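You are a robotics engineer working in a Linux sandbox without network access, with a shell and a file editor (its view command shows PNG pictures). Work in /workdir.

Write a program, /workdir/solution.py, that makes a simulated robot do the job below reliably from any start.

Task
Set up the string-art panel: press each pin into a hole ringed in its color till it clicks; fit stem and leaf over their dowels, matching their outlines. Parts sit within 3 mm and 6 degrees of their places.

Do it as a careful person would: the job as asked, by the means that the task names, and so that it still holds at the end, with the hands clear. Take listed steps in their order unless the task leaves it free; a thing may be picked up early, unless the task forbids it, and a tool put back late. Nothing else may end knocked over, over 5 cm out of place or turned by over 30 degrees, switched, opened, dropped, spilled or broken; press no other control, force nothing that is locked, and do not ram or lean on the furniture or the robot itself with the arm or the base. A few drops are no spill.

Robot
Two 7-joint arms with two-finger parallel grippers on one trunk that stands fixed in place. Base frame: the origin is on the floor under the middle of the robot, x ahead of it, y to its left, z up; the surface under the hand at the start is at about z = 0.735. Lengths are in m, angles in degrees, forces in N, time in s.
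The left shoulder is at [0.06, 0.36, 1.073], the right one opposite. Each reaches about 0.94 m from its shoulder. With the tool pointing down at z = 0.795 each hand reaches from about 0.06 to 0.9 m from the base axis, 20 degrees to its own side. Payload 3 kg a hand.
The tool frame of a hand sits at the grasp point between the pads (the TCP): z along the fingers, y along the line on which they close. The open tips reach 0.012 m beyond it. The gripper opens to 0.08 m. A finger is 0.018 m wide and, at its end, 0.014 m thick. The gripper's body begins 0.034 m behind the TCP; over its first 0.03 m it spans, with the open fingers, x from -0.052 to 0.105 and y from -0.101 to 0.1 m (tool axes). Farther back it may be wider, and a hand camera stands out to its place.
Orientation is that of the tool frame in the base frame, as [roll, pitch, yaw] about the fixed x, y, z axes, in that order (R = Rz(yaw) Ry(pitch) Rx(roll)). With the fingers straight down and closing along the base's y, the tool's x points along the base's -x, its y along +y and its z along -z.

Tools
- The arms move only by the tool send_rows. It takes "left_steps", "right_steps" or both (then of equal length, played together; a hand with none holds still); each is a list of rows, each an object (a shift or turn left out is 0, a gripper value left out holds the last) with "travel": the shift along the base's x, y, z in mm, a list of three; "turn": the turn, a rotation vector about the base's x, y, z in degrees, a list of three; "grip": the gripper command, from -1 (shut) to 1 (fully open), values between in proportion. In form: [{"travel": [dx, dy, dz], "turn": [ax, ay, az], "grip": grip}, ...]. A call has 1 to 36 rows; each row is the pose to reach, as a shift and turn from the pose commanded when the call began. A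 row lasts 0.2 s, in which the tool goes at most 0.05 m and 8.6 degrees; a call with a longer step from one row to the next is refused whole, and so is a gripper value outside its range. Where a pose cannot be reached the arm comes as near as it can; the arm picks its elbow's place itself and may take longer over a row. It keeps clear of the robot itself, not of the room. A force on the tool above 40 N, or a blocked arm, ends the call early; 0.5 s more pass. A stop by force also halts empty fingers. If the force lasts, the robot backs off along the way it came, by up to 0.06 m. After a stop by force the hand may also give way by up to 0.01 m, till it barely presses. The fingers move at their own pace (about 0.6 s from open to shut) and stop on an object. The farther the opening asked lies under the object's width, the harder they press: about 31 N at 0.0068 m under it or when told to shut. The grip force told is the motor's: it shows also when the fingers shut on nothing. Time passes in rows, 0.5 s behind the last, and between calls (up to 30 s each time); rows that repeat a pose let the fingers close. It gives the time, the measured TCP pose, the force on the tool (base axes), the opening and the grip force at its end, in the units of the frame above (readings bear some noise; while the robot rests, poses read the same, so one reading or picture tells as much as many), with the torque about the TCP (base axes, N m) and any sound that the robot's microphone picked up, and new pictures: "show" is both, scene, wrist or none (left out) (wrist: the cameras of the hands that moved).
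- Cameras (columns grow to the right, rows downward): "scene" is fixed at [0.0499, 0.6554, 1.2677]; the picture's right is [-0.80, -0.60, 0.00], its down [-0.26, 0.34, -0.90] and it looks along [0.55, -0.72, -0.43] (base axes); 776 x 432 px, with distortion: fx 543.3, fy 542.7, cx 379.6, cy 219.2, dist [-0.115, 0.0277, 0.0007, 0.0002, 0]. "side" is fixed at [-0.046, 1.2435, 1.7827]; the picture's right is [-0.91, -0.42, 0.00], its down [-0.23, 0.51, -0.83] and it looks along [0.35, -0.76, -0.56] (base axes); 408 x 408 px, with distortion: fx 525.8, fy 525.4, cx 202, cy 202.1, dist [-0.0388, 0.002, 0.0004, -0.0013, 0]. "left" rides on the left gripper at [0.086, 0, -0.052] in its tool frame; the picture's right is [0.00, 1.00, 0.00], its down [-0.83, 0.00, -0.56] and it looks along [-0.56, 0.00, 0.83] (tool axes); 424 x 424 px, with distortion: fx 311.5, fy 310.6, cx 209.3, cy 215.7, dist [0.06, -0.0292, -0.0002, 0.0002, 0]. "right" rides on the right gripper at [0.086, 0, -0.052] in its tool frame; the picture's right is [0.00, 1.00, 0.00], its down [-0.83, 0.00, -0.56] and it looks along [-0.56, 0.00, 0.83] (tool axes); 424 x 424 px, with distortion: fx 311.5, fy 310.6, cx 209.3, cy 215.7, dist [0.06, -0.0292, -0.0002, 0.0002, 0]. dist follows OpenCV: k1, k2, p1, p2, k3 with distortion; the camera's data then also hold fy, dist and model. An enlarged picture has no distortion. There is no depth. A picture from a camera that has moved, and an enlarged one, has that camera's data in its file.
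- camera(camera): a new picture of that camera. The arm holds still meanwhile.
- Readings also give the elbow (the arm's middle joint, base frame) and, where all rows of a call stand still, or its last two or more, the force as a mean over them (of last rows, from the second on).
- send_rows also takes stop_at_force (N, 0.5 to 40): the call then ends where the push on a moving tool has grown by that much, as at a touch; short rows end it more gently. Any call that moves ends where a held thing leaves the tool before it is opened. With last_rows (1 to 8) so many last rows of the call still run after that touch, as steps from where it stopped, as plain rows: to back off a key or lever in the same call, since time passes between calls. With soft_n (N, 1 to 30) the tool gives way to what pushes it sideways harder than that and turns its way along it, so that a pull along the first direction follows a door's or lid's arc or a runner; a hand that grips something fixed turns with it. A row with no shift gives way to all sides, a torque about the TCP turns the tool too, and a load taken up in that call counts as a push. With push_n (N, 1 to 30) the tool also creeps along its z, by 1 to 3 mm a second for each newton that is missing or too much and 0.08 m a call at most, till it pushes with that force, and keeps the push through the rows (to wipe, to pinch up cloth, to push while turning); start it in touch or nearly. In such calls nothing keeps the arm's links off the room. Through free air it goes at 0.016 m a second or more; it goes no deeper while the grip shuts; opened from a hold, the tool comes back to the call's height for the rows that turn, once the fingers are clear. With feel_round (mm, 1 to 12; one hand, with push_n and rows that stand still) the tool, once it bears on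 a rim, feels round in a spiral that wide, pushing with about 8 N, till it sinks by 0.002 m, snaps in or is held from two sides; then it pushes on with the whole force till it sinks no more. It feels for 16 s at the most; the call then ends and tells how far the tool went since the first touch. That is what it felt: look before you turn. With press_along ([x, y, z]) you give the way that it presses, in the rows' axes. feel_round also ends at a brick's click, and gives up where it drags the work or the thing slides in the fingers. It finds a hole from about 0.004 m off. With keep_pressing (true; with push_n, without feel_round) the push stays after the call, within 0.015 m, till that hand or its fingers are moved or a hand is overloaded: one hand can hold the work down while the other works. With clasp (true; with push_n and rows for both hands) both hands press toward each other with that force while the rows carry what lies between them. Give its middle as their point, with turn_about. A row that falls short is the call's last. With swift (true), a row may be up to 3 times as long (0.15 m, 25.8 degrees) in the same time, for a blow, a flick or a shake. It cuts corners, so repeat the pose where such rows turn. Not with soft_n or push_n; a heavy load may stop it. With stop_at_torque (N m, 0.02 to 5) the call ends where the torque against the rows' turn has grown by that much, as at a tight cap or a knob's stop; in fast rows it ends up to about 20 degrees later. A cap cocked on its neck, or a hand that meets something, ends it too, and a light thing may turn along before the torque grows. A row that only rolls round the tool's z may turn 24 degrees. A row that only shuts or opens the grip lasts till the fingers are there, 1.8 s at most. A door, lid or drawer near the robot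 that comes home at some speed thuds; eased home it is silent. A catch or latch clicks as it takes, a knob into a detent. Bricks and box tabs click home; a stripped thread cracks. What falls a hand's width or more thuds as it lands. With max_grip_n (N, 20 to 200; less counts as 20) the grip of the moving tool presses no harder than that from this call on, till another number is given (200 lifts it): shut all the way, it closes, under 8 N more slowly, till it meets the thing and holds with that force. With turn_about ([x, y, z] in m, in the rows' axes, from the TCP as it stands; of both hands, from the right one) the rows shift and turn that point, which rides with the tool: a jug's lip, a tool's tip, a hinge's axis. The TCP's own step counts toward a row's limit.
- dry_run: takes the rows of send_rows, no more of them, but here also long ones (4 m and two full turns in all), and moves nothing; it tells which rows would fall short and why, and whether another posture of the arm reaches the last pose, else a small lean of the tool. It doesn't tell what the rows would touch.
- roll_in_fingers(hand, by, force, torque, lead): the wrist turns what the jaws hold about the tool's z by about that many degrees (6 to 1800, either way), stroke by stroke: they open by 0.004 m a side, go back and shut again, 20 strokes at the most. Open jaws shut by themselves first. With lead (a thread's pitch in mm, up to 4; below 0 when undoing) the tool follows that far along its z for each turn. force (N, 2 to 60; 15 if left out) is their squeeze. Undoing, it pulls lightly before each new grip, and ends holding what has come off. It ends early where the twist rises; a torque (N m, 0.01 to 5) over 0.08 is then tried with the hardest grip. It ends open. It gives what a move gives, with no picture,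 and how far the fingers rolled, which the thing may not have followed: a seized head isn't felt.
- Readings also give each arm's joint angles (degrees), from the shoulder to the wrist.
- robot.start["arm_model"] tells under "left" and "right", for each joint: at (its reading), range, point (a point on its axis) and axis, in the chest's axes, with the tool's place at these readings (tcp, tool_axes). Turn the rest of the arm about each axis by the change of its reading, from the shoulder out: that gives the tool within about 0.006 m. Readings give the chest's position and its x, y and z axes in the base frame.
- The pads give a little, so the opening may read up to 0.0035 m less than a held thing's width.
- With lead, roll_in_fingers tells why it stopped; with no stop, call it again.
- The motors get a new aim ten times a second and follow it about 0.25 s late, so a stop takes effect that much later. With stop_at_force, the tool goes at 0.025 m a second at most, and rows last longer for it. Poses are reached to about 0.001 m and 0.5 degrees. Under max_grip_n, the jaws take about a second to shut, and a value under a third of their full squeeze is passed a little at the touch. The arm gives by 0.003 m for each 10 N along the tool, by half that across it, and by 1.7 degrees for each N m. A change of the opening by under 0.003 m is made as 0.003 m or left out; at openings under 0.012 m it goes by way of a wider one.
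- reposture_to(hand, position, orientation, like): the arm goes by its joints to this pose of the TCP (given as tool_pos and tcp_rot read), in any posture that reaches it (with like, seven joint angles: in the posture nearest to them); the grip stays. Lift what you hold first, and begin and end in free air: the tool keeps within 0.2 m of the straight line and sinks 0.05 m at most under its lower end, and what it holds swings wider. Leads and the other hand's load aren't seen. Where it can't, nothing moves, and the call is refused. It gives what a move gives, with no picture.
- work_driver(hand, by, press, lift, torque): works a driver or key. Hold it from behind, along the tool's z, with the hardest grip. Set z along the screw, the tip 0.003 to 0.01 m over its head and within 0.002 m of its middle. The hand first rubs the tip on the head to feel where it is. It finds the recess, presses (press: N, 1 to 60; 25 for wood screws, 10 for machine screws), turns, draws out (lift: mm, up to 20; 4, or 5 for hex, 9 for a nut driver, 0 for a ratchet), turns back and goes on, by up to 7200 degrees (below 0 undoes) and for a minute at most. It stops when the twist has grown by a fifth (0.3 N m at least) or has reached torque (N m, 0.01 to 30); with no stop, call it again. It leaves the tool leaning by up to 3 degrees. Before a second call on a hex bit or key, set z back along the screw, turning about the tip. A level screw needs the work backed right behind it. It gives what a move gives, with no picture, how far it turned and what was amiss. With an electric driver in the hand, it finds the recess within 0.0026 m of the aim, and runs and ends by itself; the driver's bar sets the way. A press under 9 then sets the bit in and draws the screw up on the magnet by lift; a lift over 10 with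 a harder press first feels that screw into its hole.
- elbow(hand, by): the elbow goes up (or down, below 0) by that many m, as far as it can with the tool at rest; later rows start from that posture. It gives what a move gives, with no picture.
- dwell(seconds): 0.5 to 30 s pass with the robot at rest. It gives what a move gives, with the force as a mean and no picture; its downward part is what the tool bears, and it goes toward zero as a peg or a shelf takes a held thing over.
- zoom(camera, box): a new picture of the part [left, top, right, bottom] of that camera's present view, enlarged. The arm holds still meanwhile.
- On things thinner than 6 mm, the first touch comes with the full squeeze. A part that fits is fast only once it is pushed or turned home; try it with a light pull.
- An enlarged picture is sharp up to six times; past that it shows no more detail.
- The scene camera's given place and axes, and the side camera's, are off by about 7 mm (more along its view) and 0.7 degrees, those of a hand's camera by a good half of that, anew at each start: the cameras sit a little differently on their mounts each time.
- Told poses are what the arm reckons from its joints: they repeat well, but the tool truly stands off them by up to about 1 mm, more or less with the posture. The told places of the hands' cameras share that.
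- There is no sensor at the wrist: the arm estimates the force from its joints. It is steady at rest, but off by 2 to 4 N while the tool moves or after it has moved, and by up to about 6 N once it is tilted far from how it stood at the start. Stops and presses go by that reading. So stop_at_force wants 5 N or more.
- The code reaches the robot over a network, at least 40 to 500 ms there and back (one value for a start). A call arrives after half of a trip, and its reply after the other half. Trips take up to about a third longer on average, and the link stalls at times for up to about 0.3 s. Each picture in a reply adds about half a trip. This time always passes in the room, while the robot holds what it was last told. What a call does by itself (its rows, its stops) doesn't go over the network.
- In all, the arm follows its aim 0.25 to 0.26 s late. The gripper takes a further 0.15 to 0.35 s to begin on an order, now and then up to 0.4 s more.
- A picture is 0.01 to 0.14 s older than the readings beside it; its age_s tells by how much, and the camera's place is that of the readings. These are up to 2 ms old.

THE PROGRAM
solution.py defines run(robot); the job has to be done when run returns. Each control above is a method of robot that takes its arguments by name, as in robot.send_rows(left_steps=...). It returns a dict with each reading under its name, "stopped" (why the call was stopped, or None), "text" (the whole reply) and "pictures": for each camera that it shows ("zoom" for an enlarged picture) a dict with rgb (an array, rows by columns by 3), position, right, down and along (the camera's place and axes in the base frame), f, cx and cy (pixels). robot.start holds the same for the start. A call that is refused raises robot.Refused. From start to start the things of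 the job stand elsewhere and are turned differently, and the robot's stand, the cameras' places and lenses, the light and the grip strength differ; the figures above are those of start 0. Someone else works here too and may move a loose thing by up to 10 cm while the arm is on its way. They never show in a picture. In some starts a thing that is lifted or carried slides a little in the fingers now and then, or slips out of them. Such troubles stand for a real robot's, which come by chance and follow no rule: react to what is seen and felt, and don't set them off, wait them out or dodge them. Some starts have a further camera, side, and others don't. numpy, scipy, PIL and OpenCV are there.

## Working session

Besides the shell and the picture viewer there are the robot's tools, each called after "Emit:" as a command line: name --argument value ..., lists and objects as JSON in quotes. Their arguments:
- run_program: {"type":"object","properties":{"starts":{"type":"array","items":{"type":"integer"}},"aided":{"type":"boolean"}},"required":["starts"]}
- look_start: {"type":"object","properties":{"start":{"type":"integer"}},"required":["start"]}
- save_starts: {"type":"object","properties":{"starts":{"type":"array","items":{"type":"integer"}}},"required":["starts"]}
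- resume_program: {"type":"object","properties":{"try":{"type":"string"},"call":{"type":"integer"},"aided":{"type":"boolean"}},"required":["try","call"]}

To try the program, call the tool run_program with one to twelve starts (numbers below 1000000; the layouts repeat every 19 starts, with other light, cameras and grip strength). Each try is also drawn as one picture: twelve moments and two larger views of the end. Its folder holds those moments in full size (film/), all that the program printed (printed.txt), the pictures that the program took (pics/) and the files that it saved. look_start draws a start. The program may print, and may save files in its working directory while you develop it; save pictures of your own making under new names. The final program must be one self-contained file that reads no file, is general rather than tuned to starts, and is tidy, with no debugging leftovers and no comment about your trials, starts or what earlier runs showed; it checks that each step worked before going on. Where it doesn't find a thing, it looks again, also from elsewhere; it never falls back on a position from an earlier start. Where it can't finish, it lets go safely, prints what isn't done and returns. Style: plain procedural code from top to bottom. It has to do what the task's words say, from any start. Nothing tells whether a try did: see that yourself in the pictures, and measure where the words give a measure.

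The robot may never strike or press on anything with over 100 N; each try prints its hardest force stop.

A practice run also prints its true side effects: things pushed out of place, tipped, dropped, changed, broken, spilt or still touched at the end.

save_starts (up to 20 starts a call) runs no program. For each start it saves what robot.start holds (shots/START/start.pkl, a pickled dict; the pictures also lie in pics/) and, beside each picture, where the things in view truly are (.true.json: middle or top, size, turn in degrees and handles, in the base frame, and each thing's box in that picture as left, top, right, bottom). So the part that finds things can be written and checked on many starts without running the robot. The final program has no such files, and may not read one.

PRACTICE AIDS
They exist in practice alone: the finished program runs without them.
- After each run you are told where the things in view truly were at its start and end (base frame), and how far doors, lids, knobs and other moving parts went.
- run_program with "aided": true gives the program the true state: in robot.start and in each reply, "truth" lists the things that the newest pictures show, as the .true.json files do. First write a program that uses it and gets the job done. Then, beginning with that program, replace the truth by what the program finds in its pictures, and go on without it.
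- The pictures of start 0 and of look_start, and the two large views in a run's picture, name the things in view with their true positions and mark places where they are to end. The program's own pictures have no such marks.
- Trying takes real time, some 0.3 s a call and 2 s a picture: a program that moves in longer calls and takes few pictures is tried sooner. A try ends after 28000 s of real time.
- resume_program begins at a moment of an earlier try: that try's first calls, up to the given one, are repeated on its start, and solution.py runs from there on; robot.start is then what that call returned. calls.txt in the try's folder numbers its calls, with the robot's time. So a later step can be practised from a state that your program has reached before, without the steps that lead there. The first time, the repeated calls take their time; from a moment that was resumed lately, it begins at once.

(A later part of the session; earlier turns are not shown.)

View /tmp/col.png

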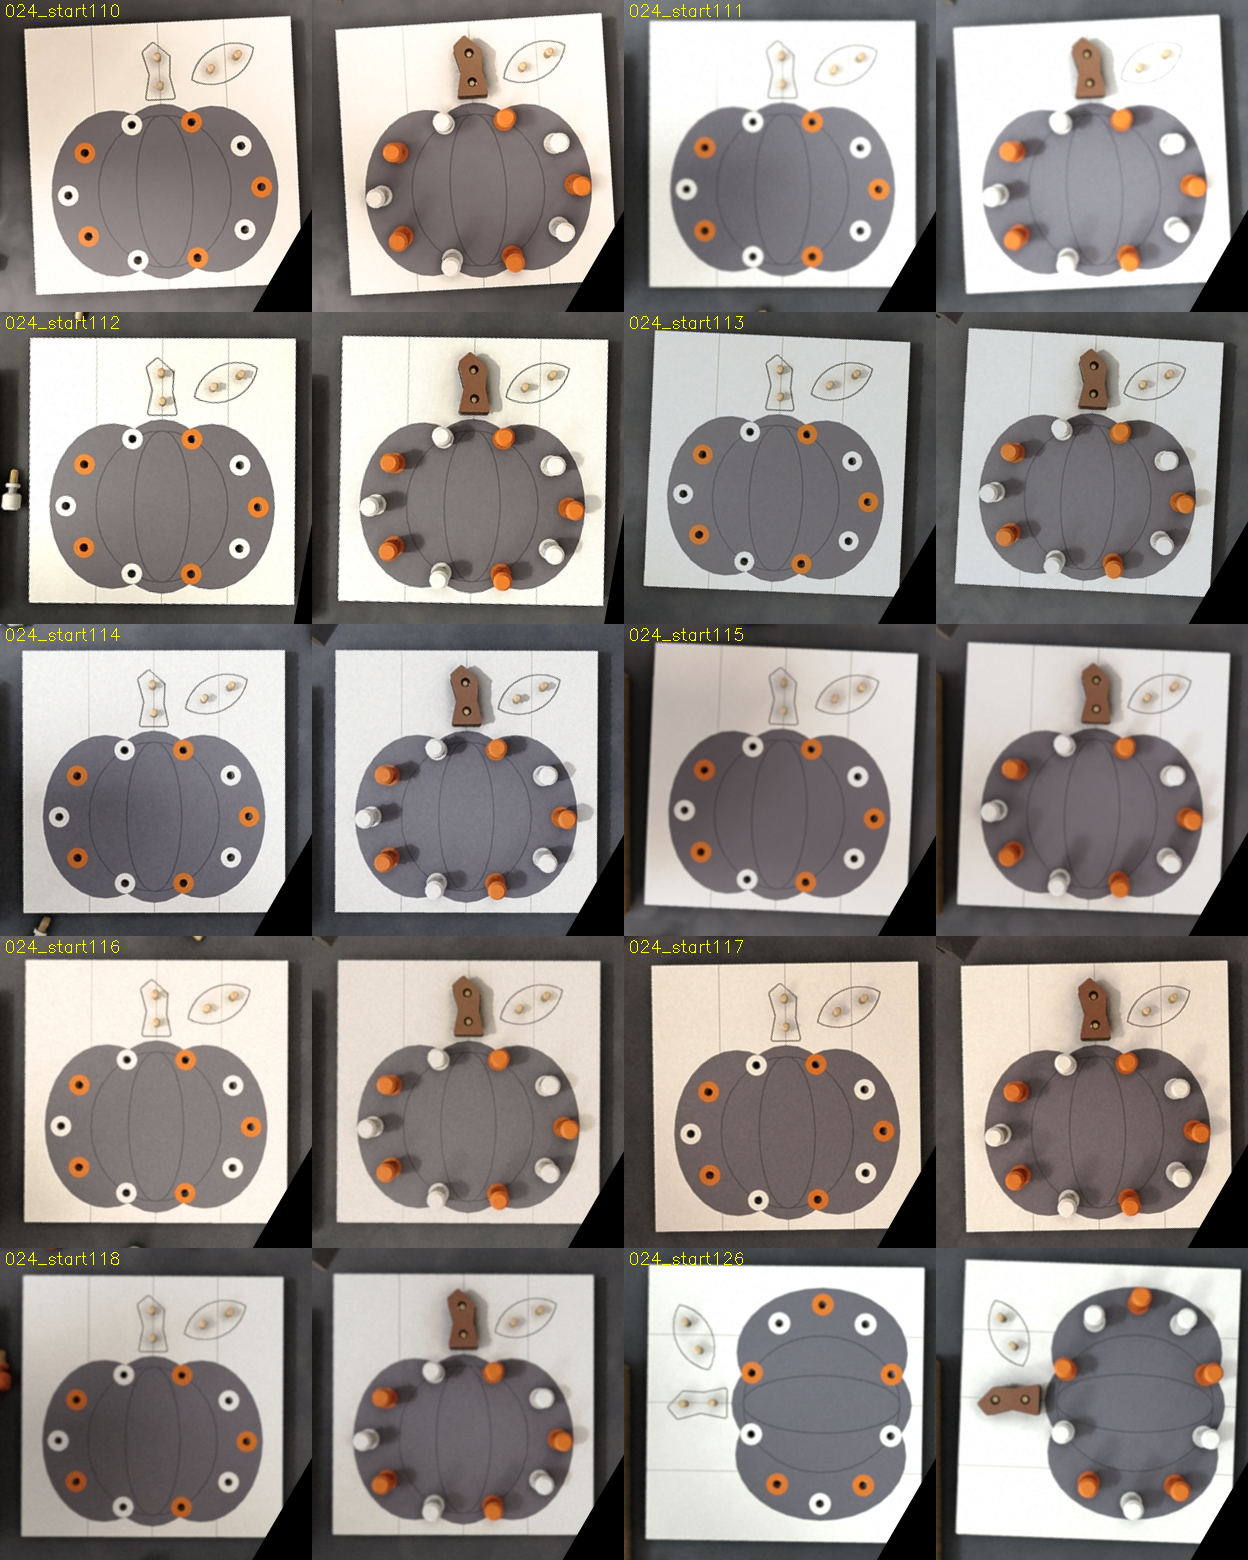

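View /tmp/leaf.png

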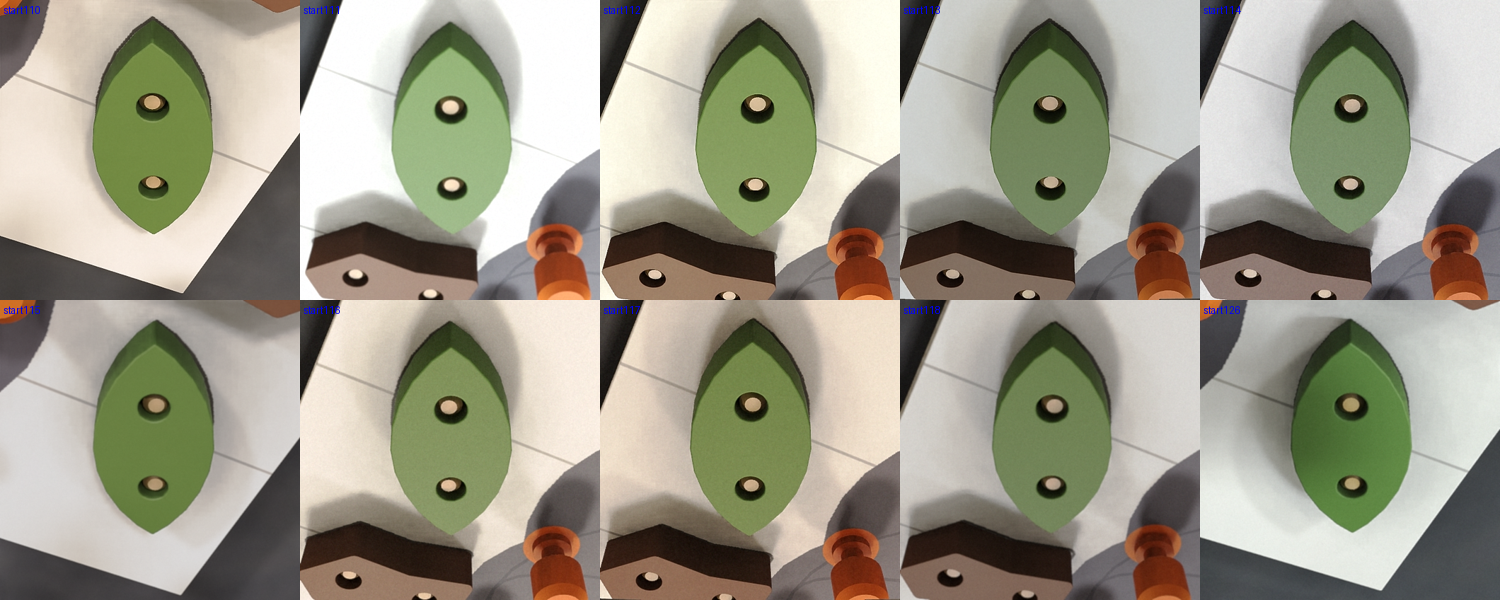

